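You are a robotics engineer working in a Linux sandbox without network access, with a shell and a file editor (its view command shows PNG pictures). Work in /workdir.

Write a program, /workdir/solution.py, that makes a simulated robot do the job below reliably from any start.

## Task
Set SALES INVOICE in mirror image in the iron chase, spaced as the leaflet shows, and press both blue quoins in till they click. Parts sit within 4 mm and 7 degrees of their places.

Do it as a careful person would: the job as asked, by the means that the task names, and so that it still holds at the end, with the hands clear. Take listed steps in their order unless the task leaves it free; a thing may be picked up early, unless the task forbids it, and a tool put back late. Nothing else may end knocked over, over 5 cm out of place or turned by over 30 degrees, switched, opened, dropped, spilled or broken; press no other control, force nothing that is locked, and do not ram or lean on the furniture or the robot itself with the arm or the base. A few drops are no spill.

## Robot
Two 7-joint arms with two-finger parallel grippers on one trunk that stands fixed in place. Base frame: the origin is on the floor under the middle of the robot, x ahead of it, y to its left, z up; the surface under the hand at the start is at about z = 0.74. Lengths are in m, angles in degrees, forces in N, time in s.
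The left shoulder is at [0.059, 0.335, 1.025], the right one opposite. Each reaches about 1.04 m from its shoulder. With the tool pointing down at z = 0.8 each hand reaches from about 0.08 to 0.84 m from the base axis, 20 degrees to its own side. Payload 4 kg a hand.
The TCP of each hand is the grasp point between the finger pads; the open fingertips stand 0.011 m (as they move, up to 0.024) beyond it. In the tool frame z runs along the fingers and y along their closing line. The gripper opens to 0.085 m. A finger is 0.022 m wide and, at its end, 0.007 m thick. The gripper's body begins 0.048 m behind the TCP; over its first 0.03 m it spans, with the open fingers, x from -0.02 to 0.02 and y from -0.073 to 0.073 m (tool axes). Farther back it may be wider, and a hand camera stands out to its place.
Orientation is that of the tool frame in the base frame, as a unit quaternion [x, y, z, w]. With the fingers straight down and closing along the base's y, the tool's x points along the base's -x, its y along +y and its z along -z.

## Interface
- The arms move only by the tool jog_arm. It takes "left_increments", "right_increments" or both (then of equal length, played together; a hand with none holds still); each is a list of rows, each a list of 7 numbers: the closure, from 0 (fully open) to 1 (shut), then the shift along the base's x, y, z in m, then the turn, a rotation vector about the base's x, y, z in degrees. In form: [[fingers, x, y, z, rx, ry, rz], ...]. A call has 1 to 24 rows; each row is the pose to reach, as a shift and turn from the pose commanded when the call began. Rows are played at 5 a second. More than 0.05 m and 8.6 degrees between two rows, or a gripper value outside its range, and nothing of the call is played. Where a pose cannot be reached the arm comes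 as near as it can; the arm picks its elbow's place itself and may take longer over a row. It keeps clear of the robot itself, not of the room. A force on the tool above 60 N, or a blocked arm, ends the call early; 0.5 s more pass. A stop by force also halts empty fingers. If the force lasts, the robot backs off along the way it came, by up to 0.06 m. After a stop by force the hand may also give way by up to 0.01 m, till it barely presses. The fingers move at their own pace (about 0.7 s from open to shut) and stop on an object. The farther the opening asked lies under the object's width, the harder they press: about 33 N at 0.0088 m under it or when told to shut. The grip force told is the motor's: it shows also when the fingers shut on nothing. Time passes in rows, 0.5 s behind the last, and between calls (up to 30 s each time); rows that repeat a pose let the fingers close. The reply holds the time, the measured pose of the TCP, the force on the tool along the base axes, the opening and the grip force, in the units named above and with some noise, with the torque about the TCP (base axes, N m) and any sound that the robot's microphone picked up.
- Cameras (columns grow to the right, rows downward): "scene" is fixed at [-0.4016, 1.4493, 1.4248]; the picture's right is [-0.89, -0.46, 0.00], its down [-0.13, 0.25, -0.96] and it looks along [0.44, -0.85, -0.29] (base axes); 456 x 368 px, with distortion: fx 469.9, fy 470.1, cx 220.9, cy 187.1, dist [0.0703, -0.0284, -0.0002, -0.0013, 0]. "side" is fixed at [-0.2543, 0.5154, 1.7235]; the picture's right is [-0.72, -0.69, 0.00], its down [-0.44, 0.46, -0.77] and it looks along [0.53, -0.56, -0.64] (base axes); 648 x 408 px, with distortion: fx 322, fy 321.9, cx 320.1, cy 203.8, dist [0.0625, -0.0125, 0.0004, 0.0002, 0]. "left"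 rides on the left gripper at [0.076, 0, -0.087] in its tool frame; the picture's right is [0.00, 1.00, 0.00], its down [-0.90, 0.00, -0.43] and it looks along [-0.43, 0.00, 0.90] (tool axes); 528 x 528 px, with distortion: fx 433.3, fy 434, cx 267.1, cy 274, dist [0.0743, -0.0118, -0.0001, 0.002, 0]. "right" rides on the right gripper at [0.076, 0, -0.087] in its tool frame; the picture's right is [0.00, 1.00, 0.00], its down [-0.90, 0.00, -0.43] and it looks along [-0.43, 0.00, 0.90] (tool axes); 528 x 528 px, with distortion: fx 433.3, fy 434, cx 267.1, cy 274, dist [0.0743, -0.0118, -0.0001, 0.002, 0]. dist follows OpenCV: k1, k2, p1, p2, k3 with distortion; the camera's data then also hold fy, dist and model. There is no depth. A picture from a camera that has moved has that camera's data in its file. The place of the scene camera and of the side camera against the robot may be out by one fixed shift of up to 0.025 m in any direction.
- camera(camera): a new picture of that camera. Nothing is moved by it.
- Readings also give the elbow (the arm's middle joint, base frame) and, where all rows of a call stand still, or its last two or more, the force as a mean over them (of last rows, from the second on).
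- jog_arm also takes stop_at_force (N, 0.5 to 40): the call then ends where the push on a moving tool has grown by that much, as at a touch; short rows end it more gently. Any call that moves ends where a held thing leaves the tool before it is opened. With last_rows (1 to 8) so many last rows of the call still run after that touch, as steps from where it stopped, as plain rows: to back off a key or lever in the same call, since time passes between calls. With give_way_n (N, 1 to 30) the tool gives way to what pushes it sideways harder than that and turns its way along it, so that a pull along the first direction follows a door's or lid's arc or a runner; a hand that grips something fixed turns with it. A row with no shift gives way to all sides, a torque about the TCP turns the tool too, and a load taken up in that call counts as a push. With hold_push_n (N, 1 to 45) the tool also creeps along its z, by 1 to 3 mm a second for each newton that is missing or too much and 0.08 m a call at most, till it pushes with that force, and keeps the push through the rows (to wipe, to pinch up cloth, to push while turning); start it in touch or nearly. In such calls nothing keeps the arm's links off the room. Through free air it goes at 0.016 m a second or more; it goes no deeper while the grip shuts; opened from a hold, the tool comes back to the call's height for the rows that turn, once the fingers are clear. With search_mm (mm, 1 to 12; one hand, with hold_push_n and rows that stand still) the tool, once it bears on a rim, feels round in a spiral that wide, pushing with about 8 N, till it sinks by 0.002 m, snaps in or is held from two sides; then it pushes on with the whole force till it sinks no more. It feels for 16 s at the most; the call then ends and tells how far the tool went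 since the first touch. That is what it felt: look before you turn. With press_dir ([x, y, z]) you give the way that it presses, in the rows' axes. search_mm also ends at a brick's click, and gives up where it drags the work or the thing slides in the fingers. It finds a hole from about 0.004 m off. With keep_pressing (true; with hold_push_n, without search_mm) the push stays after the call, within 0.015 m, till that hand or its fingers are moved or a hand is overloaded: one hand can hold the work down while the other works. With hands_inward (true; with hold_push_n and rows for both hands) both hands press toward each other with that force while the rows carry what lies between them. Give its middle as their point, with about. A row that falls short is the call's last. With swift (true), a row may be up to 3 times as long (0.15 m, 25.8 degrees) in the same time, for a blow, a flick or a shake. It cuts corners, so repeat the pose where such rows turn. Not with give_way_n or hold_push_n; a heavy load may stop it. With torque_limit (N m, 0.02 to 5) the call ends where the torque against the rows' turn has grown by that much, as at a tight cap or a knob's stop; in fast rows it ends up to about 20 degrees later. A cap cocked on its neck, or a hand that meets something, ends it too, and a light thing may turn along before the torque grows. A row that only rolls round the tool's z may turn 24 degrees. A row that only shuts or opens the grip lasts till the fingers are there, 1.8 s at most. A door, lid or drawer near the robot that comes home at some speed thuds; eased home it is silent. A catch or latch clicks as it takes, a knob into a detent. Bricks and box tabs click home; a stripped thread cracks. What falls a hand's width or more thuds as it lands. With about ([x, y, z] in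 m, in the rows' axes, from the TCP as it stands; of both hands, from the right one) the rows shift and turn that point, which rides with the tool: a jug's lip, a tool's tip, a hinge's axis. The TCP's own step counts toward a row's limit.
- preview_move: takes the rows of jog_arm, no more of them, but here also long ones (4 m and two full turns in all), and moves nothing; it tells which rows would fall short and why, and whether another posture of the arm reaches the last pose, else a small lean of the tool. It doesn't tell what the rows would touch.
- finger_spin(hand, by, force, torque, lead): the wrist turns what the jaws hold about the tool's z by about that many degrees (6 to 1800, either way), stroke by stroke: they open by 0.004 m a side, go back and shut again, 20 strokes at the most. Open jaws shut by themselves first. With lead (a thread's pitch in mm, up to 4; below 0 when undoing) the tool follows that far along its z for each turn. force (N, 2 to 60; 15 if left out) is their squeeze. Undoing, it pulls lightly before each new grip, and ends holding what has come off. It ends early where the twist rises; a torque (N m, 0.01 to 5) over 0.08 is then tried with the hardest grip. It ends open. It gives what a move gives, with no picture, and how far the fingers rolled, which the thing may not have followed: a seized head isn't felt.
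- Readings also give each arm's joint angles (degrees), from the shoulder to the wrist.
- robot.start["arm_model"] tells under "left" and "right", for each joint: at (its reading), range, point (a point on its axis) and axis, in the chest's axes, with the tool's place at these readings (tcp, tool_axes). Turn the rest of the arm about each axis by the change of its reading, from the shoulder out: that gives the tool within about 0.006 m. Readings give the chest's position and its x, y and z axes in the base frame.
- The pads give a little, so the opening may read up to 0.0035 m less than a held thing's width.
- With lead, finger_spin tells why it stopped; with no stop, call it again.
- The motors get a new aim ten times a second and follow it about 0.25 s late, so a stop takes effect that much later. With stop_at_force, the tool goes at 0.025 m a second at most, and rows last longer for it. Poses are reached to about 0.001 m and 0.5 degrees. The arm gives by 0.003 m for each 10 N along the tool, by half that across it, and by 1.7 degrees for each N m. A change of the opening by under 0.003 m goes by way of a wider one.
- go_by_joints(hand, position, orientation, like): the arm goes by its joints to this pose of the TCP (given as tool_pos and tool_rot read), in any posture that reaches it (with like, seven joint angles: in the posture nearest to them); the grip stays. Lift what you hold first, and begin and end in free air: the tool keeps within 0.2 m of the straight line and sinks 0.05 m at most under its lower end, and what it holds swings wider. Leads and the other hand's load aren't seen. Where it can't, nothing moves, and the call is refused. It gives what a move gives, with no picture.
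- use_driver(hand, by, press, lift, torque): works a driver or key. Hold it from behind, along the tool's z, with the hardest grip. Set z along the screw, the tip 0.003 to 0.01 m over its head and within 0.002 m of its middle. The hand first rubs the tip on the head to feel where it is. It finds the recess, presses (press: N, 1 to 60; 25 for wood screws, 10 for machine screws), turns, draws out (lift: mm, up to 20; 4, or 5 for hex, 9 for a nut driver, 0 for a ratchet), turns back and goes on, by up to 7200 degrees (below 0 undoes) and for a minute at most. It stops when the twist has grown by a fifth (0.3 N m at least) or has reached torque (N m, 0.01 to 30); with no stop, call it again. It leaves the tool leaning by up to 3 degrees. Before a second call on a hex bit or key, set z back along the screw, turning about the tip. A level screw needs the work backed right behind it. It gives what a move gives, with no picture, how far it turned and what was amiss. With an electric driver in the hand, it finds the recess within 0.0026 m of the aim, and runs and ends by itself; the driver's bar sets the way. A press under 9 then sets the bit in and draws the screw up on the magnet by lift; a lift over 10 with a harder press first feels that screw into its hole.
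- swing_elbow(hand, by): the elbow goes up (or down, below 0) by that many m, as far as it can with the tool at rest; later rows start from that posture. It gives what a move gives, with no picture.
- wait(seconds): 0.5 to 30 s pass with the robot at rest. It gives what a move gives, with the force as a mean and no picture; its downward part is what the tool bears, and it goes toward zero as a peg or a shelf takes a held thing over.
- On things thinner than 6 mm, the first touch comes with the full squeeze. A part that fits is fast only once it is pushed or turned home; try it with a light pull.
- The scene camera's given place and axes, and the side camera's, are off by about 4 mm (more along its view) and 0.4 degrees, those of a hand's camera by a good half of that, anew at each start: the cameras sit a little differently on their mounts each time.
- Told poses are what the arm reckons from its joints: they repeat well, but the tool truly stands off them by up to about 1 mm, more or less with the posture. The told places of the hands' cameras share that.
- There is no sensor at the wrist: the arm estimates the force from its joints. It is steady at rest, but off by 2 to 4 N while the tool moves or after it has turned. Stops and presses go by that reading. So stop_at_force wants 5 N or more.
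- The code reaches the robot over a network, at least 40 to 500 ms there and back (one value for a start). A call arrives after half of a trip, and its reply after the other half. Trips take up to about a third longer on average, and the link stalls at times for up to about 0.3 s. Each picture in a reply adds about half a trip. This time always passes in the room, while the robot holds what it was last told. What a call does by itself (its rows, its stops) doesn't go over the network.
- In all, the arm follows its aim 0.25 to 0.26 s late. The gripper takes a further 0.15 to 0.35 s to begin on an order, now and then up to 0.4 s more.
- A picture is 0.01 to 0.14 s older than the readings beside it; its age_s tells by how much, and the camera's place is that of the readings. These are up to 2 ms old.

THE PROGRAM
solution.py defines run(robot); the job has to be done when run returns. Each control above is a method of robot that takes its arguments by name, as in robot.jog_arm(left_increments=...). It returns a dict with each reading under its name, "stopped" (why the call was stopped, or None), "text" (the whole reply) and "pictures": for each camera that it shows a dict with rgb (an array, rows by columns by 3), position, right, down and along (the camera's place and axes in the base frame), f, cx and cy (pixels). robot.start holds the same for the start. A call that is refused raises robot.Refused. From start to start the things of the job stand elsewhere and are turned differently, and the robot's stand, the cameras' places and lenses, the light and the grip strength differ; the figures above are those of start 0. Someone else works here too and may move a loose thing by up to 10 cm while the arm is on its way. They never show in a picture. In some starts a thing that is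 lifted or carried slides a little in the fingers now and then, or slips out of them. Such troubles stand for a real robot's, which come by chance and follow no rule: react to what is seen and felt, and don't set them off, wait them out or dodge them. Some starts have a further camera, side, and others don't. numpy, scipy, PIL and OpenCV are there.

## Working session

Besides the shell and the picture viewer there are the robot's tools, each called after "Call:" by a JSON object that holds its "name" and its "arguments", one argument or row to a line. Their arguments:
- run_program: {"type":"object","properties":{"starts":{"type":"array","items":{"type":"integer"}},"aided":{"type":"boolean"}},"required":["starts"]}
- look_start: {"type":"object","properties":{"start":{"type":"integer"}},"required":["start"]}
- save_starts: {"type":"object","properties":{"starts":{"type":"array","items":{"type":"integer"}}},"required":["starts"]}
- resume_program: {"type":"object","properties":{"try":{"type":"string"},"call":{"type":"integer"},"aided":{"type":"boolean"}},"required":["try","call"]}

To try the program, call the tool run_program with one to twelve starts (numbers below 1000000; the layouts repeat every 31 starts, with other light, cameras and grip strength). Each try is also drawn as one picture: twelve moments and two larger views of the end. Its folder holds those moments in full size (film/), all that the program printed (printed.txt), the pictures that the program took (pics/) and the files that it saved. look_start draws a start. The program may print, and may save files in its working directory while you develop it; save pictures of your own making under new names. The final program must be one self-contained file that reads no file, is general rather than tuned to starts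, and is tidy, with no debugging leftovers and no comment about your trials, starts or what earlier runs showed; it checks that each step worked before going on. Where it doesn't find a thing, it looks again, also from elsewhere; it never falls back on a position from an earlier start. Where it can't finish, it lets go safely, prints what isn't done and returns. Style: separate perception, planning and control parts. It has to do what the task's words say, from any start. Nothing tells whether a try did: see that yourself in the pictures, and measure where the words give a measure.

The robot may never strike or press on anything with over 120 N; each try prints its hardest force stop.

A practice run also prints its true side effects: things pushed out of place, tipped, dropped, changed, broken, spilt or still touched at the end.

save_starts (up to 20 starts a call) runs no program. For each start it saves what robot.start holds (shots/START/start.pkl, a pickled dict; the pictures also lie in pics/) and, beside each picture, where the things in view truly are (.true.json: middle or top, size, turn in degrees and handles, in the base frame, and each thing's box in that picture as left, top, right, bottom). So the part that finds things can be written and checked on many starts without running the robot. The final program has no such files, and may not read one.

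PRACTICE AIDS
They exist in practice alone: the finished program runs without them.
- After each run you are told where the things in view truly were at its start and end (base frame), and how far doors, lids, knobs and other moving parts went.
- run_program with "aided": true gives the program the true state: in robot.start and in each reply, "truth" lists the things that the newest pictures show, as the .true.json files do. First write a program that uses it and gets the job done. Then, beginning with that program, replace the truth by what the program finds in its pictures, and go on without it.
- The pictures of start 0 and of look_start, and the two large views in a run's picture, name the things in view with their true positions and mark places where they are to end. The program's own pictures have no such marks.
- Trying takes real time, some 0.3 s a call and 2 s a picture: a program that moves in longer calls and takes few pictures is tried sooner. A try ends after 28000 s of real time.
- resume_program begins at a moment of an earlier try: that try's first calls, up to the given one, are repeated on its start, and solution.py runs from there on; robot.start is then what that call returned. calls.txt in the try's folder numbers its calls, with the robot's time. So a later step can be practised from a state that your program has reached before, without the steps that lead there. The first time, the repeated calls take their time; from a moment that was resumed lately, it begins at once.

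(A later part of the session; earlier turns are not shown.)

```bash
cd /workdir && cat src/c_perception.py
```

```text
# ======================================================================================================
# Perception
# ======================================================================================================

def log_chroma(rgb):
    """Log ratios of red and of blue to green: they hardly change with shade."""
    logs = np.log(cv2.GaussianBlur(rgb.astype(np.float32), (0, 0), 1.0) + 4)
    return logs[..., ::2] - logs[..., 1:2]


class Camera:
    """A hand's camera: the tint it gives to grey, and how it truly sits on the tool.

    Both are found from a few pictures of the table with the fingers wide open. `offset` is what the arm's
    own reckoning is out by; it is learnt from looks at the chase.
    """

    def __init__(self, pictures):
        chroma = np.concatenate([log_chroma(p["rgb"])[::4, ::4].reshape(-1, 2) for p in pictures])
        table = np.median(chroma[chroma.sum(1) < np.percentile(chroma.sum(1), 20) + 0.08], axis=0)
        self.grey, self.mount, self.offset = table + 0.1, CAMERA_MOUNT, np.zeros(3)
        blend = View(dict(pictures[0], rgb=np.mean([p["rgb"] for p in pictures], axis=0)), self, FULL_OPENING)
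        fingers, _ = fit_edges([blend], Outline(open_finger_edges(), MM), blend.tool, (5, 5, 5, 0, 0, 0), masked=False)
        self.mount = inv(fingers) @ blend.pose


class View:
    """An undistorted picture of a hand's camera, with a colour class for each pixel."""

    def __init__(self, picture, camera, opening):
        axes = Rotation.from_matrix(np.column_stack([picture[axis] for axis in ("right", "down", "along")]))
        self.tool = frame(picture["position"] + camera.offset, axes.as_matrix()) @ inv(CAMERA_MOUNT)
        self.pose = self.tool @ camera.mount
        self.camera, self.origin = camera, self.pose[:3, 3]
        lens = np.array([[picture["f"], 0, picture["cx"]], [0, picture.get("fy", picture["f"]), picture["cy"]], Z])
        self.matrix = lens @ inv(self.pose)[:3]
        self.size = picture["rgb"].shape[1::-1]
        maps = cv2.initUndistortRectifyMap(lens, np.array(picture.get("dist", [0] * 5), float), None, lens,
                                           self.size, cv2.CV_32FC1)
        self.rgb = cv2.remap(picture["rgb"].astype(np.float32), *maps, cv2.INTER_LINEAR, None, cv2.BORDER_REPLICATE)
        inside = cv2.remap(np.ones(self.size[::-1], np.uint8), *maps, cv2.INTER_NEAREST) > 0
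        self.clear = (inside & ~self.covered(finger_boxes(opening).grown(MM).at(self.tool))).astype(np.uint8)
        self.labels, self.saturation = self._classify(log_chroma(self.rgb) - camera.grey)
        smooth, light = cv2.GaussianBlur(self.rgb, (0, 0), 0.9), cv2.blur(self.rgb, (41, 41)) + 30
        self.gradients = [cv2.Sobel(smooth, -1, *order) / (8 * light) for order in ((1, 0), (0, 1))]

    def move(self, correction):
        self.tool, self.pose = correction @ self.tool, correction @ self.pose
        self.origin, self.matrix = self.pose[:3, 3], self.matrix @ inv(correction)

    def _classify(self, chroma):
        hue, saturation = np.degrees(np.arctan2(-chroma[..., 1], chroma[..., 0])), norm(chroma, axis=2)
        labels = np.array([BLUE, RED, WOOD, BRASS, TABLE], np.uint8)[np.digitize(hue, (-70, 20, 69, 100))]
        labels[(labels == BRASS) & (saturation < 0.35)] = WOOD
        labels[(labels == BLUE) & (hue < -165)] = TABLE
        labels[saturation < np.where(labels == TABLE, 0.07, 0.16)] = GREY
        green = cv2.blur(self.rgb[..., 1], (3, 3))
        labels[(labels == TABLE) & (green < 0.75 * np.percentile(green, 70))] = SHADE
        return labels * self.clear, saturation

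    def project(self, points):
        pixels = points @ self.matrix[:, :3].T + self.matrix[:, 3]
        return np.where(pixels[..., 2:] > 0.01, pixels[..., :2] / np.maximum(pixels[..., 2:], 0.01), -1e4)

    def rays(self, pixels):
        return np.column_stack([pixels, np.ones(len(pixels))]) @ inv(self.matrix[:, :3]).T

    @staticmethod
    def sample(image, pixels):
        pixels = pixels.astype(np.float32)
        smooth = cv2.INTER_NEAREST if image.dtype == np.uint8 else cv2.INTER_LINEAR
        values = cv2.remap(image, pixels.reshape(len(pixels), -1, 2), None, smooth)
        return values.reshape(pixels.shape[:-1] + image.shape[2:])

    def covered(self, boxes):
        """Mask of the pixels that show these boxes."""
        columns, rows = np.meshgrid(*(np.linspace(1, side - 2, side // 3) for side in self.size))
        hits = np.isfinite(boxes.hit(self.origin, self.rays(np.column_stack([columns.ravel(), rows.ravel()]))))
        return cv2.resize(hits.reshape(rows.shape).astype(np.float32), self.size) > 0.25

    def shows(self, points, blockers, masked=True):
        """Which of the points are in the picture, hidden neither by the blockers nor by the fingers."""
        in_sight = self.sample(self.clear if masked else np.ones_like(self.clear), self.project(points)) > 0
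        return in_sight & (blockers.grown(-0.2 * MM).hit(self.origin, points - self.origin) > 1)

    def edge_profiles(self, outline, pose, blockers, offsets, masked):
        """For each visible outline point: the edge strength at these pixel offsets across its edge,
        and the offset that each component of a twist of the pose would give it."""
        seen = self.shows(transform(pose, outline.points), blockers, masked)
        if not seen.any():
            return np.zeros((0, len(offsets))), np.zeros((0, 6))
        points = outline.points[seen]
        pixels = self.project(transform(pose, points))
        along = unit(self.project(transform(pose, points + MM * outline.tangents[seen])) - pixels)
        across = along[:, ::-1] * (1, -1)
        slopes = np.column_stack([((self.project(transform(twisted(pose, step), points)) - pixels) * across).sum(1)
                                  for step in 1e-4 * np.eye(6)]) / 1e-4
        line = pixels[:, None] + across[:, None] * offsets[:, None]
        change = sum(self.sample(gradient, line + step * along[:, None]) * across[:, None, axis, None].astype("f")
                     for step in (-1.5, 0, 1.5) for axis, gradient in enumerate(self.gradients)) / 3
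        strength = np.sqrt(norm(change, axis=2)) * (self.sample(self.clear, line) if masked else 1)
        if outline.colour:
            strength *= 0.4 + 0.6 * self.sample(cv2.dilate(np.uint8(self.labels == outline.colour), disc(7)), line)
        return strength, slopes


def fit_edges(views, outline, pose, leeway, shape=Boxes(), others=Boxes(), masked=True):
    """Move the pose, within the leeway (mm along and degrees about its own axes), till the outline lies on
    edges of the pictures. Returns the pose and the share of the visible outline that has an edge under it."""
    leeway = np.concatenate([np.multiply(leeway[:3], MM), np.radians(leeway[3:])])
    generator, moved, step = np.random.default_rng(0), np.zeros(6), 0.5

    def profiles_within(pixels):
        offsets = step * np.arange(-int(pixels / step), int(pixels / step) + 1)
        found = [view.edge_profiles(outline, pose, shape.at(pose) + others, offsets, masked) for view in views]
        return tuple(np.concatenate(arrays) for arrays in zip(*found))

    for span, count in ((1.0, 3000), (0.15, 400)):
        slopes = profiles_within(0)[1]
        if len(slopes) < 8:
            return pose, 0.0
        profiles, slopes = profiles_within(min(70, 3 + span * (abs(slopes) @ leeway).max()))
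        middle, rows = profiles.shape[1] // 2, np.arange(len(profiles))
        twists = generator.uniform(-span, span, (count, 6)) * leeway
        twists[:count // 4] /= 4
        for _ in range(7):
            part, whole = np.modf(np.clip(twists @ slopes.T / step + middle, 0, 2 * middle - 0.01))
            whole = whole.astype(int)
            scores = ((1 - part) * profiles[rows, whole] + part * profiles[rows, whole + 1]).mean(1)
            scores *= 1 - 0.03 * (((moved + twists) / (leeway + 1e-9)) ** 2).sum(1)
            best = twists[np.argsort(-scores)[:12]]
            base, a, b = best[generator.integers(len(best), size=(3, 150))]
            twists = np.concatenate([best, base + generator.uniform(0, 0.8, (150, 1)) * (a - b)
                                     + generator.normal(0, 0.02 * span, (150, 6)) * leeway])
        pose, moved = twisted(pose, best[0]), moved + best[0]
    profiles = profiles_within(3)[0]
    on_edge = (profiles[:, 3:-3].max(1) >= 0.97 * profiles.max(1)) & (profiles[:, 6] > 0.14)
    return pose, on_edge.sum() / max(len(on_edge), 1)


@dataclass(eq=False)
class Part:
    kind: Kind
    pose: np.ndarray
    certainty: float = 1.0

    @property
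    def shape(self):
        return self.kind.solid.at(self.pose)

    def stands_on(self, level):
        return self.pose[2, 2] > 0.995 and abs(self.pose[2, 3] - self.kind.size[2] / 2 - level) < 2 * MM


def colour_match(view, part, others=Boxes()):
    """Share of the part's top that shows the colours it should; None if too little of it is in sight."""
    points, normals = part.kind.surface(1.5 * MM)
    top = points[(normals[:, 2] > 0) & (abs(points[:, :2]) < 0.43 * part.kind.size[:2]).all(1)]
    colours, top = part.kind.colours(top), transform(part.pose, top)
    seen = view.shows(top, others)
    if seen.mean() < (0.3 if part.kind.size[1] > 0.1 else 0.6):
        return None
    return np.mean((view.sample(view.labels, view.project(top)) == colours)[seen])


def measured(view, part, others=Boxes()):
    """An upright part as the view places it; its certainty is low if edges or colours don't bear it out."""
    leeway = (9, 9, 0, 0, 0, min(12, 0.6 / part.kind.size[1]))
    pose, share = fit_edges([view], part.kind.outline, part.pose, leeway, part.kind.shape, others)
    measured.share = share  # DEV
    return Part(part.kind, pose, min(share, colour_match(view, Part(part.kind, pose), others) or 0))


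def measured_in_hand(view, load):
    """The pose in the tool frame of a held part, which may have slid and turned between the pads."""
    axes, kind = load.pose[:3, :3], load.kind
    middle, share = fit_edges([view], kind.outline.turned(axes), view.tool @ frame(load.pose[:3, 3]),
                              (9, 1, 5, 0, 12, 0), kind.shape.at(frame(axes=axes)))
    return Part(kind, inv(view.tool) @ middle @ frame(axes=axes), share)


class Evidence:
    """The colours and edges in a view that the known things don't account for, as signs of one kind of part."""

    def __init__(self, view, kind, fixtures, parts):
        self.view, self.kind = view, kind
        expected, self.depth, owner = self._foresee(fixtures, parts)
        labels = np.where(view.labels == SHADE, TABLE, view.labels)
        foreseen = sum((labels == colour) * cv2.dilate(np.uint8(expected == colour), disc(5)) for colour in range(8))
        gains = [np.where(labels == colour, 1 - 0.9 * foreseen, -1.0 * foreseen) * view.clear
                 for colour in (kind.colour, GREY)]
        known_edges = cv2.morphologyEx(np.float32(8 * owner + expected), cv2.MORPH_GRADIENT, disc(5)) > 0
        doubled = ((view.gradients[0] + 1j * view.gradients[1]) ** 2).sum(2)     # the edge's angle, taken twice
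        doubled *= np.minimum(abs(doubled) ** 0.25, 0.22) / (0.22 * abs(doubled) + 1e-5)
        doubled *= np.where(known_edges, 0.3, 1) * cv2.erode(view.clear, disc(5))
        self.sharp = np.float32(gains + [doubled.real, doubled.imag])

    def _foresee(self, fixtures, parts):
        """For each pixel the colour class, the depth and the number of the known thing that it should show."""
        view = self.view
        rays = view.rays(np.indices(view.size).T.reshape(-1, 2))
        depth = fixtures.hit(view.origin, rays)
        colours, owner = np.where(np.isfinite(depth), GREY, TABLE), np.zeros(len(rays))
        for number, part in enumerate(parts, 1):
            hit = part.shape.hit(view.origin, rays)
            nearer = hit < depth
            points = transform(inv(part.pose), view.origin + hit[nearer, None] * rays[nearer])
            colours[nearer], depth[nearer], owner[nearer] = part.kind.colours(points), hit[nearer], number
        return (image.reshape(view.size[::-1]) for image in (colours, depth, owner))

    def scorer(self, blur):
        """A function that rates poses of the part, forgiving errors of about `blur` pixels."""
        view, kind = self.view, self.kind
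        maps = np.array([cv2.GaussianBlur(image, (0, 0), blur) for image in self.sharp])
        maps[:, [0, -1]] = maps[:, :, [0, -1]] = 0
        points, normals = kind.surface(np.cbrt(kind.size.prod()) * (0.05 + 0.03 * blur))
        inked = np.int8(kind.colours(points) != kind.colour)
        every = max(1, round(blur * len(kind.outline.points) / 400))
        rim, tangents = kind.outline.points[::every], kind.outline.tangents[::every]
        off_middle = rim - kind.body.poses[0, :3, 3]
        outward = np.sign(off_middle) * (abs(off_middle) > kind.body.halves[0] - 1e-6)

        def locate(poses, local):
            u, v, depth = np.float32(view.matrix @ poses).swapaxes(0, 1) @ np.float32(np.insert(local, 3, 1, 1)).T
            u, v = u / depth, v / depth
            at = tuple(np.clip(pixel + 0.5, 0, side - 1).astype(int) for pixel, side in zip((v, u), view.size[::-1]))
            return u + 1j * v, at, depth < self.depth[at] + 3 * MM

        def score(poses):
            eyes = np.float32(inv(poses) @ (*view.origin, 1))[:, :3]
            _, at, open_to_view = locate(poses, points)
            facing = np.maximum(eyes @ normals.T - (points * normals).sum(1), 0) / norm(eyes, axis=1, keepdims=True)
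            area = 4 * np.mean(facing * open_to_view * maps[(inked, *at)], axis=1)
            pixels, at, open_to_view = locate(poses, rim)
            along = (locate(poses, rim + MM * tangents)[0] - pixels) ** 2
            across = -(maps[2][at] * along.real + maps[3][at] * along.imag) / (abs(along) + 1e-9)
            in_front = sum((eyes[:, None, i] - rim[:, i]) * outward[:, i] > 0 for i in range(3)) > 0
            return area + (1 + blur / 2) * np.mean(in_front * open_to_view * across, axis=1)

        return score


def search(views, kind, near, radius, fixtures, parts):
    """Find a part that may lie in any attitude, on the table or on the known things, around a point.

    Many poses are let down onto what is there and rated in all views; the best ones are improved by trial.
    A trial is x, y, yaw, two tilts and the number of the face that is up.
    """
    generator, half = np.random.default_rng(0), round((radius + 0.1) / MM)
    parts = [part for part in parts if norm(part.pose[:2, 3] - near[:2]) < radius + 0.05 + part.kind.size[1]]
    ground = np.insert((np.indices((2 * half, 2 * half)).reshape(2, -1).T - half) * MM, 2, -100, 1)
    drop = (fixtures + joined(part.shape for part in parts)).hit(np.array([*near[:2], TABLE_Z + 100]), ground)
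    heights = TABLE_Z + cv2.erode(100 * (1 - np.minimum(drop, 1)).reshape(2 * half, -1), disc(5))
    evidence = [Evidence(view, kind, fixtures, parts) for view in views]
    hull = Outline(kind.solid.edges(), 0.007).points

    def poses_of(trials):
        tilts = np.sign(trials[:, 3:5]) * np.maximum(abs(trials[:, 3:5]) - 4, 0)
        poses = RESTING[trials[:, 5].astype(int)]
        poses[:, :3, :3] = (Rotation.from_euler("ZYX", np.column_stack([trials[:, 2], tilts]), degrees=True).as_matrix()
                            @ poses[:, :3, :3])
        x, y, z = poses[:, :3, :3].swapaxes(0, 1) @ hull.T
        cells = (np.clip(along / MM + trials[:, [i]] + half, 0, 2 * half - 1).astype(int) for i, along in enumerate((x, y)))
        poses[:, :3, 3] = np.column_stack([near[:2] + trials[:, :2] * MM, (heights[tuple(cells)] - z).max(1)])
        return poses

    def scatter(middle, spread, count):
        trials = generator.uniform(-1, 1, (count, 6)) * (spread, spread, 180, 48, 48, 3) + (*middle, 0, 0, 0, 3)
        trials[:, 3:5] *= generator.random((count, 2)) < 0.3
        return trials

    def climb(trials):
        for blur, kept in ((5, 150), (3, 40), (1.5, 10), (1, 3)):
            scorers = [item.scorer(blur) for item in evidence]

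            def rate(batch):
                poses = poses_of(batch.reshape(-1, 6))
                tilted = abs(poses[:, 2, :3]).max(1) < 0.9999
                return (np.mean([score(poses) for score in scorers], axis=0) - 0.04 * tilted).reshape(batch.shape[:-1])

            scores = np.concatenate([rate(batch) for batch in np.array_split(trials, 1 + len(trials) // 3000)])
            trials = trials[np.argsort(-scores)[:kept]]
            for _ in range(5):
                steps = generator.normal(0, blur, (kept, 16, 6)) * (0.5, 0.5, 2, 2.5, 2.5, 0)
                steps *= (generator.random(steps.shape) < 0.6) * np.linspace(0, 1.5, 16)[:, None]
                scores = rate(trials[:, None] + steps)
                trials = trials + steps[np.arange(kept), scores.argmax(1)]
        return trials[scores.max(1).argmax()], scores.max()

    best, score = climb(scatter((0, 0), radius / MM, 6000 + int(2 * (radius / MM) ** 2)))
    best, score = max((best, score), climb(scatter(best[:2], 6, 6000)), key=lambda result: result[1])
    pose = poses_of(best[None])[0]
    return Part(kind, max((pose @ symmetry for symmetry in kind.symmetries), key=lambda pose: pose[2, 2]), score)


def disc(diameter):
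    return cv2.getStructuringElement(cv2.MORPH_ELLIPSE, (diameter, diameter))


def stencil(length, width, rim):
    """Template, in cells, that rewards a filled rectangle with an empty rim."""
    inside = np.pad(np.ones((round(width), round(length)), np.float32), rim)
    return inside / inside.sum() - 0.3 * (1 - inside) / (1 - inside).sum()


def best_matches(image, templates, yaws, method=cv2.TM_CCORR):
    """For each template its best score in the square image, with its middle (column, row) and its yaw."""
    best, middle = [(-np.inf, None, None)] * len(templates), (len(image) - 1) / 2
    for yaw in yaws:
        back = cv2.getRotationMatrix2D((middle, middle), -float(yaw), 1)
        turned = cv2.warpAffine(image, back, image.shape, flags=cv2.INTER_LINEAR | cv2.WARP_INVERSE_MAP)
        for index, template in enumerate(templates):
            _, score, _, corner = cv2.minMaxLoc(cv2.matchTemplate(turned, template, method))
            if score > best[index][0]:
                best[index] = score, back @ (*(corner + (np.array(template.shape[::-1]) - 1) / 2), 1), yaw
    return best


class Chart:
    """The table seen from above in cells of 1 mm: the colour class of what stands there, and how inky it is."""
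    CORNER, SIZE = np.array([0.16, -0.84]), (1000, 1600)

    def __init__(self):
        self.cover = np.zeros(self.SIZE[::-1], np.uint8)
        self.ink = np.zeros(self.SIZE[::-1], np.float32)

    def _from_above(self, view, image, height):
        cells = np.array([[MM, 0, self.CORNER[0]], [0, MM, self.CORNER[1]], [0, 0, TABLE_Z + height], Z])
        smooth = cv2.INTER_NEAREST if image.dtype == np.uint8 else cv2.INTER_LINEAR
        return cv2.warpPerspective(image, view.matrix @ cells, self.SIZE, flags=smooth | cv2.WARP_INVERSE_MAP)

    def draw(self, views, fixtures):
        """Enter what the views show, each cell from the one that sees it best. Returns the cells seen."""
        best = np.zeros_like(self.ink)
        for view in views:
            columns, rows = np.meshgrid(*map(np.arange, view.size))
            steepness = -unit(view.rays(np.column_stack([columns.ravel(), rows.ravel()])))[:, 2].reshape(rows.shape)
            labels = view.labels * ((steepness > 0.4) & ~view.covered(fixtures.grown(1.5 * MM)))
            margin = cv2.distanceTransform(np.pad(view.clear, 1), cv2.DIST_L2, 3)[1:-1, 1:-1]
            top, foot = (self._from_above(view, labels, height) for height in (0.018, 0.002))
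            worth = self._from_above(view, (steepness * np.minimum(margin, 60)).astype("f"), 0.018)
            better = (worth > best) & (top != UNSEEN)
            ink = np.clip((0.42 - view.saturation) / 0.25, 0, 1) * cv2.erode(np.uint8(labels >= GREY), np.ones((3, 3)))
            self.cover[better] = np.where((foot == TABLE) | (top == SHADE), TABLE, top)[better]
            self.ink[better] = self._from_above(view, ink.astype("f"), TYPE_HEIGHT)[better]
            best[better] = worth[better]
        return best > 0

    def cell(self, point):
        return (point[..., :2] - self.CORNER) / MM

    def pose(self, cell, yaw, height):
        return frame((*(self.CORNER + np.asarray(cell) * MM), TABLE_Z + height)) @ turn(Z, yaw)

    def footprint(self, boxes):
        mask = np.zeros_like(self.cover)
        for corners in boxes.corners():
            cv2.fillConvexPoly(mask, cv2.convexHull(np.round(self.cell(corners)).astype(np.int32)), 1)
        return mask > 0

    def find_fixture(self, template, allowed, yaws):
        """Score, cell and yaw of the best place for a template, in 4 mm cells, of something big."""
        image = np.float32((self.cover >= GREY) & allowed) - np.float32(self.cover == TABLE)
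        image = cv2.resize(np.pad(image, ((0, 0), (0, len(image) - image.shape[1]))), None, fx=0.25, fy=0.25,
                           interpolation=cv2.INTER_AREA)
        score, cell, yaw = best_matches(image, [template], yaws)[0]
        return score, 4 * cell + 1.5, yaw

    def blobs(self, mask):
        """Cells (column, row) of each patch of the mask that is big enough to be a part."""
        solid = cv2.morphologyEx(np.uint8(mask), cv2.MORPH_OPEN, disc(7))
        _, numbers, stats, _ = cv2.connectedComponentsWithStats(solid)
        return [np.argwhere(numbers[y:y + h, x:x + w].T == number) + (x, y)
                for number, (x, y, w, h, area) in enumerate(stats) if number and area > 150]

    def identify(self, cells):
        """The part that explains most of a blob, or None."""
        middle, radius = cv2.minEnclosingCircle(cells)
        half = int(max(radius, 18) + 10)
        corner = np.round(middle).astype(int) - half
        blob = np.zeros((2 * half, 2 * half), np.uint8)
        blob[tuple((cells - corner).T[::-1])] = self.cover[cells[:, 1], cells[:, 0]]
        bars = (self._match_bar(kind, blob, corner) for kind in (STICK, SIDE_STICK, RULE, *QUOINS))
        return next(filter(None, bars), None) or self._match_letter(blob, corner) or self._match_bar(SPACER, blob, corner)

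    def _match_bar(self, kind, blob, corner):
        width, length = kind.size[:2] / MM
        image = np.float32(blob == kind.colour)
        if image.sum() < 0.6 * width * length or len(blob) < length + 12:
            return None
        if kind in QUOINS:                           # its knob and groove are of other colours
            image = cv2.morphologyEx(image, cv2.MORPH_CLOSE, disc(15))
        if kind is SPACER:                           # a type face is grey too, but has wood round it
            image *= 1 - cv2.dilate(np.float32(blob == WOOD), disc(7))
        score, cell, yaw = best_matches(image, [stencil(width, length, 3)], range(0, 180, 3))[0]
        return Part(kind, self.pose(corner + cell, yaw, kind.size[2] / 2)) if score > 0.68 else None

    def _match_letter(self, blob, corner):
        if np.sum(blob == WOOD) < 40 or len(blob) > 140:
            return None
        ink = cv2.getRectSubPix(self.ink, blob.shape, tuple(corner + (len(blob) - 1) / 2))
        ink *= cv2.dilate(np.uint8(blob > 0), None)
        matches = best_matches(ink, [kind.template for kind in LETTERS.values()], range(0, 360, 5))
        (score, cell, yaw), kind = max(zip(matches, LETTERS.values()), key=lambda match: match[0][0])
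        self.debug = [round(m[0] / (norm(ink) + 1e-6), 2) for m in matches]  # DEV
        return Part(kind, self.pose(corner + cell, yaw, TYPE_HEIGHT / 2)) if score > 0.8 * norm(ink) > 5 else None
```

```bash
cd /workdir && cat src/d_scene.py src/e_planning.py
```

```text
class Scene:
    """What is known of the table: the fixed things, the loose parts and, by slot, the parts that are set."""
    SURE = 0.62              # certainty from which a measured part counts as seen

    def __init__(self):
        self.chart = Chart()
        self.chase = None
        self.leaflet = self.clutter = self.unknown = Boxes()
        self.area = np.zeros_like(self.chart.cover, bool)
        self.loose, self.forme = [], {}

    @property
    def fixtures(self):
        return CHASE_SHAPE.at(self.chase) + self.leaflet

    def forme_shape(self, but=None):
        """The parts that are set, in the chase's frame."""
        return joined(part.shape for part in self.forme.values() if part is not but)

    def obstacles(self, but=None):
        return (self.fixtures + self.clutter + self.unknown + self.forme_shape(but).at(self.chase)
                + joined(part.shape for part in self.loose if part is not but))

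    def near_chase(self, point, within):
        return (abs(transform(inv(self.chase), point) - CHASE_MIDDLE) < abs(CHASE_MIDDLE) + within)[:2].all()

    def survey(self, views):
        """Find the fixed things and all loose parts in views of the whole table. False if the chase isn't found."""
        if self.chase is None and not self._find_fixtures(views):
            return False
        chart = self.chart = Chart()
        fixed = chart.footprint(self.fixtures.grown(4 * MM))
        chart.draw(views, self.fixtures)
        bulky = cv2.morphologyEx(np.uint8(np.isin(chart.cover, (GREY, BLUE)) & ~fixed), cv2.MORPH_CLOSE, disc(25))
        bulky &= cv2.morphologyEx(bulky | ((chart.cover == UNSEEN) & ~fixed), cv2.MORPH_OPEN, disc(61))
        self.area = ~fixed & (cv2.dilate(bulky, disc(25)) == 0)
        coarse = cv2.resize(np.float32(bulky), None, fx=0.05, fy=0.05, interpolation=cv2.INTER_AREA) > 0.3
        rim = np.argwhere((coarse & (cv2.erode(np.uint8(coarse), None) == 0)).T) * 20 + 9.5
        self.clutter = Boxes([chart.pose(cell, 0, 0.03) for cell in rim], [(0.01, 0.01, 0.035)] * len(rim))
        self.loose = [part for part in self.loose if not self.is_charted(part)]
        self._explain(views)
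        return True

    def _find_fixtures(self, views):
        chart, (width, depth, _) = Chart(), CHASE_PLATE.halves[0] / (2 * MM)
        chart.draw(views, Boxes())
        score, cell, yaw = chart.find_fixture(stencil(width, depth, 3), True, range(-130, -49, 2))
        guess = chart.pose(cell, yaw, CHASE_FLOOR_Z - TABLE_Z) @ frame(-CHASE_MIDDLE)
        chase, share = fit_edges(views, CHASE_OUTLINE, guess, (10, 10, 0, 0, 0, 3), CHASE_SHAPE)
        dev("chase found", round(score, 2), round(share, 2), (chase[:3, 3] / MM).round(1))  # DEV
        if score < 0.9 or share < 0.15:
            return False
        foot = np.pad(np.ones((104, 15), np.float32), ((3, 3), (4, 0)), constant_values=-1)
        beside = ~chart.footprint(CHASE_SHAPE.at(chase))
        score, cell, yaw = chart.find_fixture(foot / foot.size, beside, range(-20, 21))
        dev("leaflet", round(score, 2), yaw)  # DEV
        if score < 0.4:
            return False
        self.chase, self.leaflet = chase, LEAFLET_SHAPE.at(chart.pose(cell, yaw, 0) @ frame(-0.022 * X))
        return True

    def is_charted(self, part):
        """Whether the part stands upright on the open table, where the chart can tell what it is."""
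        return part.stands_on(TABLE_Z) and self.area[self.chart.footprint(part.shape)].mean() > 0.9

    def update(self, view, afresh_at=None):
        """Take a new view into the chart. What stands at the given point is identified anew."""
        def still_known(part):
            return (np.mean(self.chart.cover[self.chart.footprint(part.shape)] == TABLE) < 0.4
                    and (afresh_at is None or norm(part.pose[:2, 3] - afresh_at[:2]) > 0.025))

        fallen = [part for part in self.loose if not self.is_charted(part)]
        hiding = self.fixtures + self.forme_shape().at(self.chase) + joined(part.shape for part in fallen).grown(3 * MM)
        self.chart.draw([view], hiding)
        self.loose = [part for part in self.loose if part in fallen or still_known(part)]
        self._explain([view])

    def _explain(self, views):
        """Name the blobs of the chart that no known part accounts for; the rest stay as unknown things."""
        chart = self.chart
        for _ in range(3):
            known = chart.footprint(joined(part.shape for part in self.loose).grown(5 * MM))
            blobs = chart.blobs((chart.cover >= GREY) & self.area & ~known)
            parts = [views and confirmed(chart.identify(cells), views) for cells in blobs]
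            self.loose += filter(None, parts)
            if not any(parts):
                break
        rectangles = [cv2.minAreaRect(cells) for cells, part in zip(blobs, parts) if not part]
        self.unknown = Boxes([chart.pose(middle, yaw, 0.015) for middle, _, yaw in rectangles],
                             [(a * MM / 2, b * MM / 2, 0.015) for _, (a, b), _ in rectangles])

    def add(self, part):
        self.loose.append(part)
        self._explain([])

    def remove(self, part):
        self.loose.remove(part)
        self.chart.cover[self.chart.footprint(part.shape.grown(8 * MM))] = TABLE
        self._explain([])

    def register(self, view, hidden=Boxes(), trust=0.3):
        """Shift the view so that the chase in it lies where it is known to be; the camera learns from that.

        Height is hard to tell from one view, so it is corrected only as far as the view is trusted.
        """
        shape = CHASE_SHAPE + self.forme_shape().grown(MM)
        walls = transform(self.chase, CHASE_WALLS.corners().reshape(-1, 3))
        seen, share = fit_edges([view], CHASE_OUTLINE, self.chase, (5, 5, 5, 0, 0, 1.5), shape, hidden)
        dev("register", self, seen, share, view.shows(walls, Boxes()).mean())  # DEV
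        if share > 0.5 and view.shows(walls, Boxes()).mean() > 0.1:
            error = transform(seen, CHASE_MIDDLE) - transform(self.chase, CHASE_MIDDLE)
            view.camera.offset = view.camera.offset - trust * error
            seen = shifted(seen, (trust - 1) * error[2] * Z)
            view.move(self.chase @ inv(fit_edges([view], CHASE_OUTLINE, seen, (2, 2, 0, 0, 0, 0.5), shape, hidden)[0]))

    def remeasure(self, view, slots, hidden=Boxes()):
        """Measure the parts in these slots anew. Returns the slots whose parts were seen to stand in the chase."""
        seen = set()
        for slot in slots:
            part = self.forme[slot]
            others = (CHASE_SHAPE + self.forme_shape(but=part).grown(-MM)).at(self.chase) + hidden
            found = measured(view, Part(part.kind, self.chase @ part.pose), others)
            dev("measured", view, self, slot, found, others)  # DEV
            if found.certainty > self.SURE:
                part.pose = inv(self.chase) @ found.pose
                seen.add(slot)
        return seen

    def search(self, views, kind, near, radius):
        parts = self.loose + [Part(part.kind, self.chase @ part.pose) for part in self.forme.values()]
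        found = search(views, kind, near, radius, self.fixtures + self.clutter, parts)
        dev("search", views, found, near, radius, self.fixtures + self.clutter, parts)  # DEV
        return found


def confirmed(part, views):
    """The part as the edges in the best view of it place it; None if they don't bear it out."""
    if part is None:
        return None
    corners = part.kind.bounds.at(part.pose).corners()[0]
    view = max(views, key=lambda view: view.shows(corners, Boxes()).sum() - distance(view.pose, part.pose))
    pose, share = fit_edges([view], part.kind.outline, part.pose, (4, 4, 0, 0, 0, 6), part.kind.shape)
    return Part(part.kind, pose, share) if share > 0.5 else None


# ======================================================================================================
# Planning
# ======================================================================================================

HOVER = 0.05                 # height above the table at which parts are carried and looked at
TRAVEL_OPENING = 0.06
TABLE_TOP = Boxes([frame((0.6, 0, TABLE_Z - 0.05))], [(0.6, 1.0, 0.05)])


class Reach:
    """Which tool poses an arm can take with its elbow up and a little out."""

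    def __init__(self, start, name):
        model = start["arm_model"][name]
        chest = frame(start["chest position"], np.transpose(start["chest axes"]))
        points = transform(chest, [*model["point"], model["tcp"]])[1::2]
        self.shoulder, self.side = points[0], np.sign(points[0, 1])
        self.upper, self.fore, self.hand = norm(np.diff(points, axis=0), axis=1)

    def elbow(self, tool, swivel=np.radians(30)):
        """Where the elbow is for this pose of the tool, and by how much the arm could stretch further."""
        to_wrist = tool[:3, 3] - self.hand * tool[:3, 2] - self.shoulder
        span, ahead = norm(to_wrist), unit(to_wrist)
        out = unit(np.cross(Z, ahead))
        along = (self.upper ** 2 - self.fore ** 2 + span ** 2) / (2 * span)
        aside = np.cos(swivel) * np.cross(ahead, out) + self.side * np.sin(swivel) * out
        return (self.shoulder + along * ahead + np.sqrt(max(self.upper ** 2 - along ** 2, 0)) * aside,
                self.upper + self.fore - span)

    def allows(self, tool, in_passing=False):
        """A pose to work at must leave more room to the joints' limits than one that is only passed."""
        elbow, spare = self.elbow(tool)
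        if not (0.006 if in_passing else 0.014) < spare < 0.49:
            return False
        forearm = unit(tool[:3, 3] - self.hand * tool[:3, 2] - elbow)
        bend = angle_between(forearm, tool[:3, 2])
        roll = signed_angle(np.cross(tool[:3, 2], forearm), tool[:3, 1], tool[:3, 2])
        return abs(roll) < 170 and bend < 119 if in_passing else abs(roll) < 160 and 18 < bend < 115


def lean(tool):
    """Rotation vector, in degrees, that tips the tool from straight down to where it points."""
    return unit(np.cross(-Z, tool[:3, 2])) * angle_between(tool[:3, 2], -Z)


def heading(tool):
    """The tool's turn about the vertical, apart from its lean."""
    return signed_angle(Y, Rotation.from_rotvec(-lean(tool), degrees=True).apply(tool[:3, 1]), Z)


def tool_pose(position, yaw=0.0, tip=np.zeros(3)):
    return frame(position) @ turn(unit(tip), norm(tip)) @ turn(Z, yaw) @ TOOL_DOWN


def glide(start, end, step=0.04, long_way=False, count=1):
    """Evenly spaced tool poses after the start up to the end, turning the short or the long way round."""
    first, last = (np.array([*pose[:3, 3], heading(pose), *lean(pose)]) for pose in (start, end))
    change = last - first
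    change[3] = wrapped(change[3]) - 360 * long_way * np.sign(wrapped(change[3]))
    count = int(np.ceil(max(norm(change[:3]) / step, (abs(change[3]) + 0.6 * norm(change[4:])) / 8,
                            norm(change[4:]) / 6, count)))
    return [tool_pose(at[:3], at[3], at[4:]) for at in np.linspace(first, first + change, count + 1)[1:]]


def route(reach, start, end, moving, obstacles):
    """Tool poses that take the moving boxes from the start to the end clear of the obstacles, or None."""
    def drawn_in(pose, back, up):
        return shifted(pose, back * unit((reach.shoulder - pose[:3, 3]) * (1, 1, 0)) + up * Z)

    obstacles += TABLE_TOP
    margin = min(0.008, *(moving.at(pose).gap(obstacles) - MM for pose in (start, end)))
    detours = [(0, 0), (0.015, 0.03), (0.06, 0.02), (0.12, 0.04), (0.2, 0.1)]
    for out, back in sorted(itertools.product(detours, repeat=2), key=np.sum):
        a, b = drawn_in(start, *out), drawn_in(end, *back)
        for long_way in (False, True):
            path = glide(start, a, count=0) * any(out) + glide(a, b, long_way=long_way) + glide(b, end) * any(back)
            if (all(reach.allows(pose, in_passing=True) for pose in path[1:])
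                    and all(moving.at(pose).gap(obstacles) > margin for pose in path)):
                return path
    return None


def hover_over(tool, floor=TABLE_Z):
    return shifted(tool, (TABLE_Z + HOVER - floor) * Z)


def reaches(hand, tool, floor=TABLE_Z):
    return hand.reach.allows(tool) and hand.reach.allows(hover_over(tool, floor))


def has_room(tool, opening, obstacles, floor=TABLE_Z):
    return (hand_boxes(opening).at(tool).gap(obstacles + TABLE_TOP, 2 * MM) > 1.5 * MM
            and hand_boxes(opening).at(shifted(tool, 0.015 * Z)).gap(obstacles, 2 * MM) > 1.5 * MM
            and hand_boxes(TRAVEL_OPENING).at(hover_over(tool, floor)).gap(obstacles, 7 * MM) > 6 * MM)


@dataclass
class Grasp:
    tool: np.ndarray
    width: float
    opening: float           # of the fingers on their way down
    cost: float
    askew: bool = False      # the pads don't meet the part's sides squarely


def lean_cost(degrees):
    return degrees / 12 + np.minimum(degrees, 35) ** 3 / 10000


def grasp_frames(part):
    """For each way of closing the fingers on the part from above: a tool frame in the middle of the part's
    body, and the body's length, width and height in that frame."""
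    body = part.kind.body.at(part.pose)
    axes, size = part.pose[:3, :3].T, 2 * body.halves[0]
    upright = np.argmax(abs(axes[:, 2]))
    up = axes[upright] * np.sign(axes[upright, 2])
    for (across, along), sign in itertools.product(itertools.permutations({0, 1, 2} - {upright}), (1, -1)):
        if size[across] < 0.07:
            closing = sign * axes[across]
            yield (frame(body.poses[0, :3, 3], np.column_stack([np.cross(up, closing), closing, -up])),
                   size[along], part.kind.size[across], size[upright])


def top_grasps(part, askew_too=False):
    """Ways to take a part by its top edge, so that the fingers stay above its future neighbours; best first."""
    frames = list(grasp_frames(part))
    attitudes = [(pitch, 0) for pitch in range(-55, 56, 5)]
    attitudes += itertools.product(range(-50, 51, 10), (-10, 10, -18, 18, -25, 25, -32, 32) * askew_too)
    attitudes = [(lean_cost(np.hypot(pitch, roll)) + abs(roll) / 2, pitch, roll) for pitch, roll in attitudes]
    options = [(effort + abs(offset) / 0.02 + 1.5 * (width > length) + tightness, index, pitch, roll, offset, depth, room)
               for index, (_, length, width, _) in enumerate(frames)
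               for offset in (0, -0.004, 0.004, -0.014, 0.014, -0.028, 0.028, -0.042, 0.042, -0.058, 0.058)
               if abs(offset) <= max(length / 2 - 0.012, 0)
               for effort, pitch, roll in attitudes
               for depth, room, tightness in ((0.007, 0.006, 0), (0.007, 0.0035, 2), (0.005, 0.0025, 4))]
    for cost, index, pitch, roll, offset, depth, room in sorted(options):
        (middle, _, width, height), slope = frames[index], np.sin(np.radians(pitch))
        depth += width / 2 * np.sin(np.radians(abs(roll))) - 0.004 * abs(slope)
        tool = (middle @ frame((offset + PAD_HALF_WIDTH * slope, 0, depth - height / 2)) @ turn(X, roll)
                @ turn(Y, pitch) @ frame(-fingertip_reach(width) * Z))
        yield Grasp(tool, width, width + 2 * room, cost, roll != 0)


def turning_grasps(part):
    """Slanting ways to take a part by its middle, with which it can be given a quarter turn; best first."""
    options = [Grasp(middle @ turn(Y, sign * pitch) @ frame((depth - fingertip_reach(width)) * Z), width,
                     width + 0.012, abs(pitch - 45) / 10 + (0.004 - depth) / 0.003)
               for middle, _, width, _ in grasp_frames(part) for sign in (1, -1) for pitch in (35, 45, 55)
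               for depth in (0.004, 0.002, 0, -0.002, -0.004, -0.006)]
    return sorted(options, key=lambda grasp: grasp.cost)


@dataclass
class Transfer:
    """One hand takes a part with a grasp and brings it to a goal: in the chase, or on the table for a new grip."""
    hand: "Hand"
    part: Part
    grasp: Grasp
    goal: np.ndarray
    final: bool


def goal_costs(goals, grip):
    """For goals (pairs of a part's pose and a cost): the poses, the tool's poses and the whole costs; best first."""
    poses = np.reshape([pose for pose, _ in goals], (-1, 4, 4))
    tools = poses @ inv(grip)
    leans = angle_between(tools[:, :3, 2], -Z)
    costs = lean_cost(leans) + [cost for _, cost in goals]
    return [(poses[i], tools[i], costs[i]) for i in np.argsort(costs) if leans[i] < 57]


def plan_transfer(hands, scene, part, grasps, goals, final=False, limit=np.inf):
    """The cheapest way to bring the part to one of the goals, or None."""
    around = scene.obstacles(but=part)
    at_goal, floor = (scene.leaflet, CHASE_FLOOR_Z) if final else (around, TABLE_Z)
    best = None
    for grasp in grasps:
        if grasp.cost >= limit:
            break
        able = [hand for hand in hands if reaches(hand, grasp.tool)]
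        for hand in able if able and has_room(grasp.tool, grasp.opening, around) else ():
            way = 2 * distance(hand.pose, hover_over(grasp.tool)) + norm(rotation_between(hand.pose, grasp.tool)) / 180
            fetching = grasp.cost + way + (way > 0.04)
            for goal, tool, cost in goal_costs(goals, inv(grasp.tool) @ part.pose):
                if fetching + cost >= limit:
                    break
                if reaches(hand, tool, floor) and has_room(tool, grasp.opening, at_goal, floor):
                    best, limit = Transfer(hand, part, grasp, goal, final), fetching + cost
    return best


def table_goals(scene, part, attitude):
    """Free spots before the chase where the part can lie with the same side up as in the attitude, best so turned."""
    around, kind = scene.obstacles(but=part), part.kind
    spots = sorted(itertools.product(np.arange(0.34, 0.56, 0.02), np.arange(-0.39, 0.31, 0.03)),
                   key=lambda spot: norm(np.subtract(spot, (0.47, 0))))
    height, goals = TABLE_Z + kind.bounds.at(attitude).extents()[0, 2], []
    for yaw in (0, 45, -45, 90, -90, 135, -135, 180):
        axes = turn(Z, yaw) @ frame(axes=attitude[:3, :3])
        poses = (frame((*spot, height)) @ axes for spot in spots)
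        free = (pose for pose in poses if kind.bounds.at(pose).gap(around) > 0.028)
        cost = min(norm(rotation_between(axes @ symmetry, attitude)) for symmetry in kind.symmetries) / 30
        goals += [(pose, cost + rank / 2) for rank, pose in enumerate(itertools.islice(free, 0, 20, 4))]
    return goals


def plan_setting(hands, scene, part, slot):
    """The next transfer that gets the part toward the slot: straight there, or to a handier pose on the table."""
    place = scene.chase @ slot.pose
    if not part.stands_on(TABLE_Z):
        return plan_righting(hands, scene, part, place)
    direct = [(place @ symmetry, 0) for symmetry in part.kind.symmetries]
    handy = part.pose[0, 3] < scene.chase[0, 3] - 0.15
    return (plan_transfer(hands, scene, part, top_grasps(part), direct, True, limit=30 if handy else 16)
            or plan_transfer(hands, scene, part, top_grasps(part, True), table_goals(scene, part, place)))


def plan_righting(hands, scene, part, place):
    """A transfer that lays a fallen part on a free spot of the table, if possible a quarter turn nearer to upright."""
    turns_left = np.array([0, 1, 1, 1, 1, 2] if part.kind.size[1] < 0.07 else [0, 1, 1, 2, 2, 2])
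    ups = RESTING[:, 2, :3]
    now = np.argmax(ups @ part.pose[2, :3])
    better = RESTING[(turns_left < turns_left[now]) & (abs(ups @ ups[now]) < 0.5)]
    if ups[now] @ part.pose[2, :3] > 0.999 and len(better):
        goals = [goal for attitude in better for goal in table_goals(scene, part, place @ attitude)]
        if plan := plan_transfer(hands, scene, part, turning_grasps(part), goals):
            return plan
    return plan_transfer(hands, scene, part, top_grasps(part, True), table_goals(scene, part, place @ RESTING[now]))


def plan_putting_down(hand, scene):
    """A pose on a free spot of the table for what the hand holds, or None."""
    load, around = hand.load, scene.obstacles()
    attitude = scene.chase @ RESTING[np.argmax(RESTING[:, 2, :3] @ (hand.pose @ load.pose)[2, :3])]
    return next((goal for goal, tool, _ in goal_costs(table_goals(scene, load, attitude), load.pose)
                 if reaches(hand, tool) and has_room(tool, hand.opening + 0.012, around)), None)


@dataclass
class Insertion:
    """Tool poses at which a held part is lowered and to which it is slid, and the ways it is then pressed."""
    lowered: np.ndarray
    near: np.ndarray
    presses: list


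def plan_insertion(scene, slot, goal, grip, width):
    """The part goes down beside its neighbours till the fingertips are just above them, and is slid up to them.

    It is pressed against those that it overlaps in height; from any others it keeps a little distance.
    """
    goal, ways, body = inv(scene.chase) @ goal, np.diag(slot.inward)[:2], slot.kind.body
    solids, tool = CHASE_SHAPE + scene.forme_shape(), goal @ inv(grip)
    packed = CHASE_SHAPE + joined(other.kind.body.at(other.pose) for other in scene.forme)
    asides = [-MM * np.array(steps) @ ways for steps in sorted(itertools.product(range(3, 13), repeat=2), key=sum)]
    aside = max(asides, key=lambda by: body.at(shifted(goal, by + 0.008 * Z)).gap(solids, enough=3 * MM))
    hand = hand_boxes(width + 0.004) + finger_boxes(width - 0.004)
    sweep = hand.at(shifted(tool, aside)) + hand.at(shifted(tool, 0.002 * slot.inward))
    height = next((h for h in np.arange(1, 25, 0.25) * MM if sweep.at(frame(h * Z)).gap(solids) > 1.4 * MM), 0.025)
    probe = body.grown(-2 * MM).at(shifted(goal, height * Z))
    presses = [scene.chase[:3, :3] @ way for way in ways if probe.at(frame(0.005 * way)).gap(packed) < 0]
    dev("aside", aside / MM, "height", round(height / MM, 1), len(presses))  # DEV
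    return Insertion(scene.chase @ shifted(tool, height * Z + aside),
                     scene.chase @ shifted(tool, height * Z - 1.6 * MM * slot.inward), presses)


def plan_view(hands, scene, point, earlier=(), backs=(0.09, 0.15)):
    """A hand and a tool pose from which its camera sees the point, from another side than in the earlier views."""
    around, options = scene.obstacles() + TABLE_TOP, []
    for hand, yaw, tip, nod, back in itertools.product(hands, range(0, 360, 30), (0, 15, 30), (0, 20), backs):
        outward = unit((point - hand.reach.shoulder) * (1, 1, 0))
        tool = tool_pose(point, yaw, tip * np.cross(outward, Z)) @ turn(Y, -nod) @ frame(-back * Z)
        sight = unit((tool @ CAMERA_MOUNT)[:3, 3] - point)
        novelty = min([55] + [angle_between(sight, unit(view.origin - point)) for view in earlier])
        options.append(((tip + nod) / 15 + 20 * abs(back - backs[0]) + 3 * distance(hand.pose, tool)
                        + abs(wrapped(yaw - heading(hand.pose))) / 120 + max(angle_between(sight, Z) - 35, 0) / 4
                        - novelty / 6, hand, tool))
    return next(((hand, tool) for _, hand, tool in sorted(options, key=lambda option: option[0])
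                 if hand.reach.allows(tool) and hand_boxes(TRAVEL_OPENING).at(tool).gap(around) > 0.01), None)


def plan_touch(hands, scene, part, points):
    """A hand and a tool pose, as upright as may be, with the shut fingertips on a point of a set part's top."""
    around, pose = scene.obstacles(but=part).grown(-MM), scene.chase @ part.pose
    for tip, point, yaw in itertools.product(range(0, 36, 5), transform(pose, points), (90, -90, 0, 180)):
        for hand in sorted(hands, key=lambda hand: distance(hand.pose, pose)):
            outward = unit((point - hand.reach.shoulder) * (1, 1, 0))
            tool = tool_pose(point, yaw + signed_angle(X, pose[:3, 0], Z), tip * np.cross(outward, Z))
            tool = tool @ frame(-fingertip_reach(0) * Z)
            tool = shifted(tool, (point[2] - finger_boxes(0).at(tool).corners()[..., 2].min()) * Z)
            if reaches(hand, tool) and has_room(tool, 0, around):
                return hand, tool
    return None


def survey_stations(reach, shift):
    """Tool poses from which one hand's camera sees its half of the table."""
    columns = (0.02, 0.24, 0.46) if reach.side > 0 else (-0.58, -0.37, -0.16)
    for x, tip, ys in ((0.42, 15, columns), (0.66, -10, columns[::-1])):
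        for y in ys:
            position = np.array([x, y, TABLE_Z + 0.28]) + shift
            outward = reach.side * signed_angle(X, (position - reach.shoulder) * (1, 1, 0), Z)
            yield tool_pose(position, reach.side * max(0, outward + 5), tip * Y)


def rest_pose(reach):
    return tool_pose(reach.shoulder * (1, 1, 0) + (0.4, reach.side * 0.16, TABLE_Z + 0.16), reach.side * 90)
```

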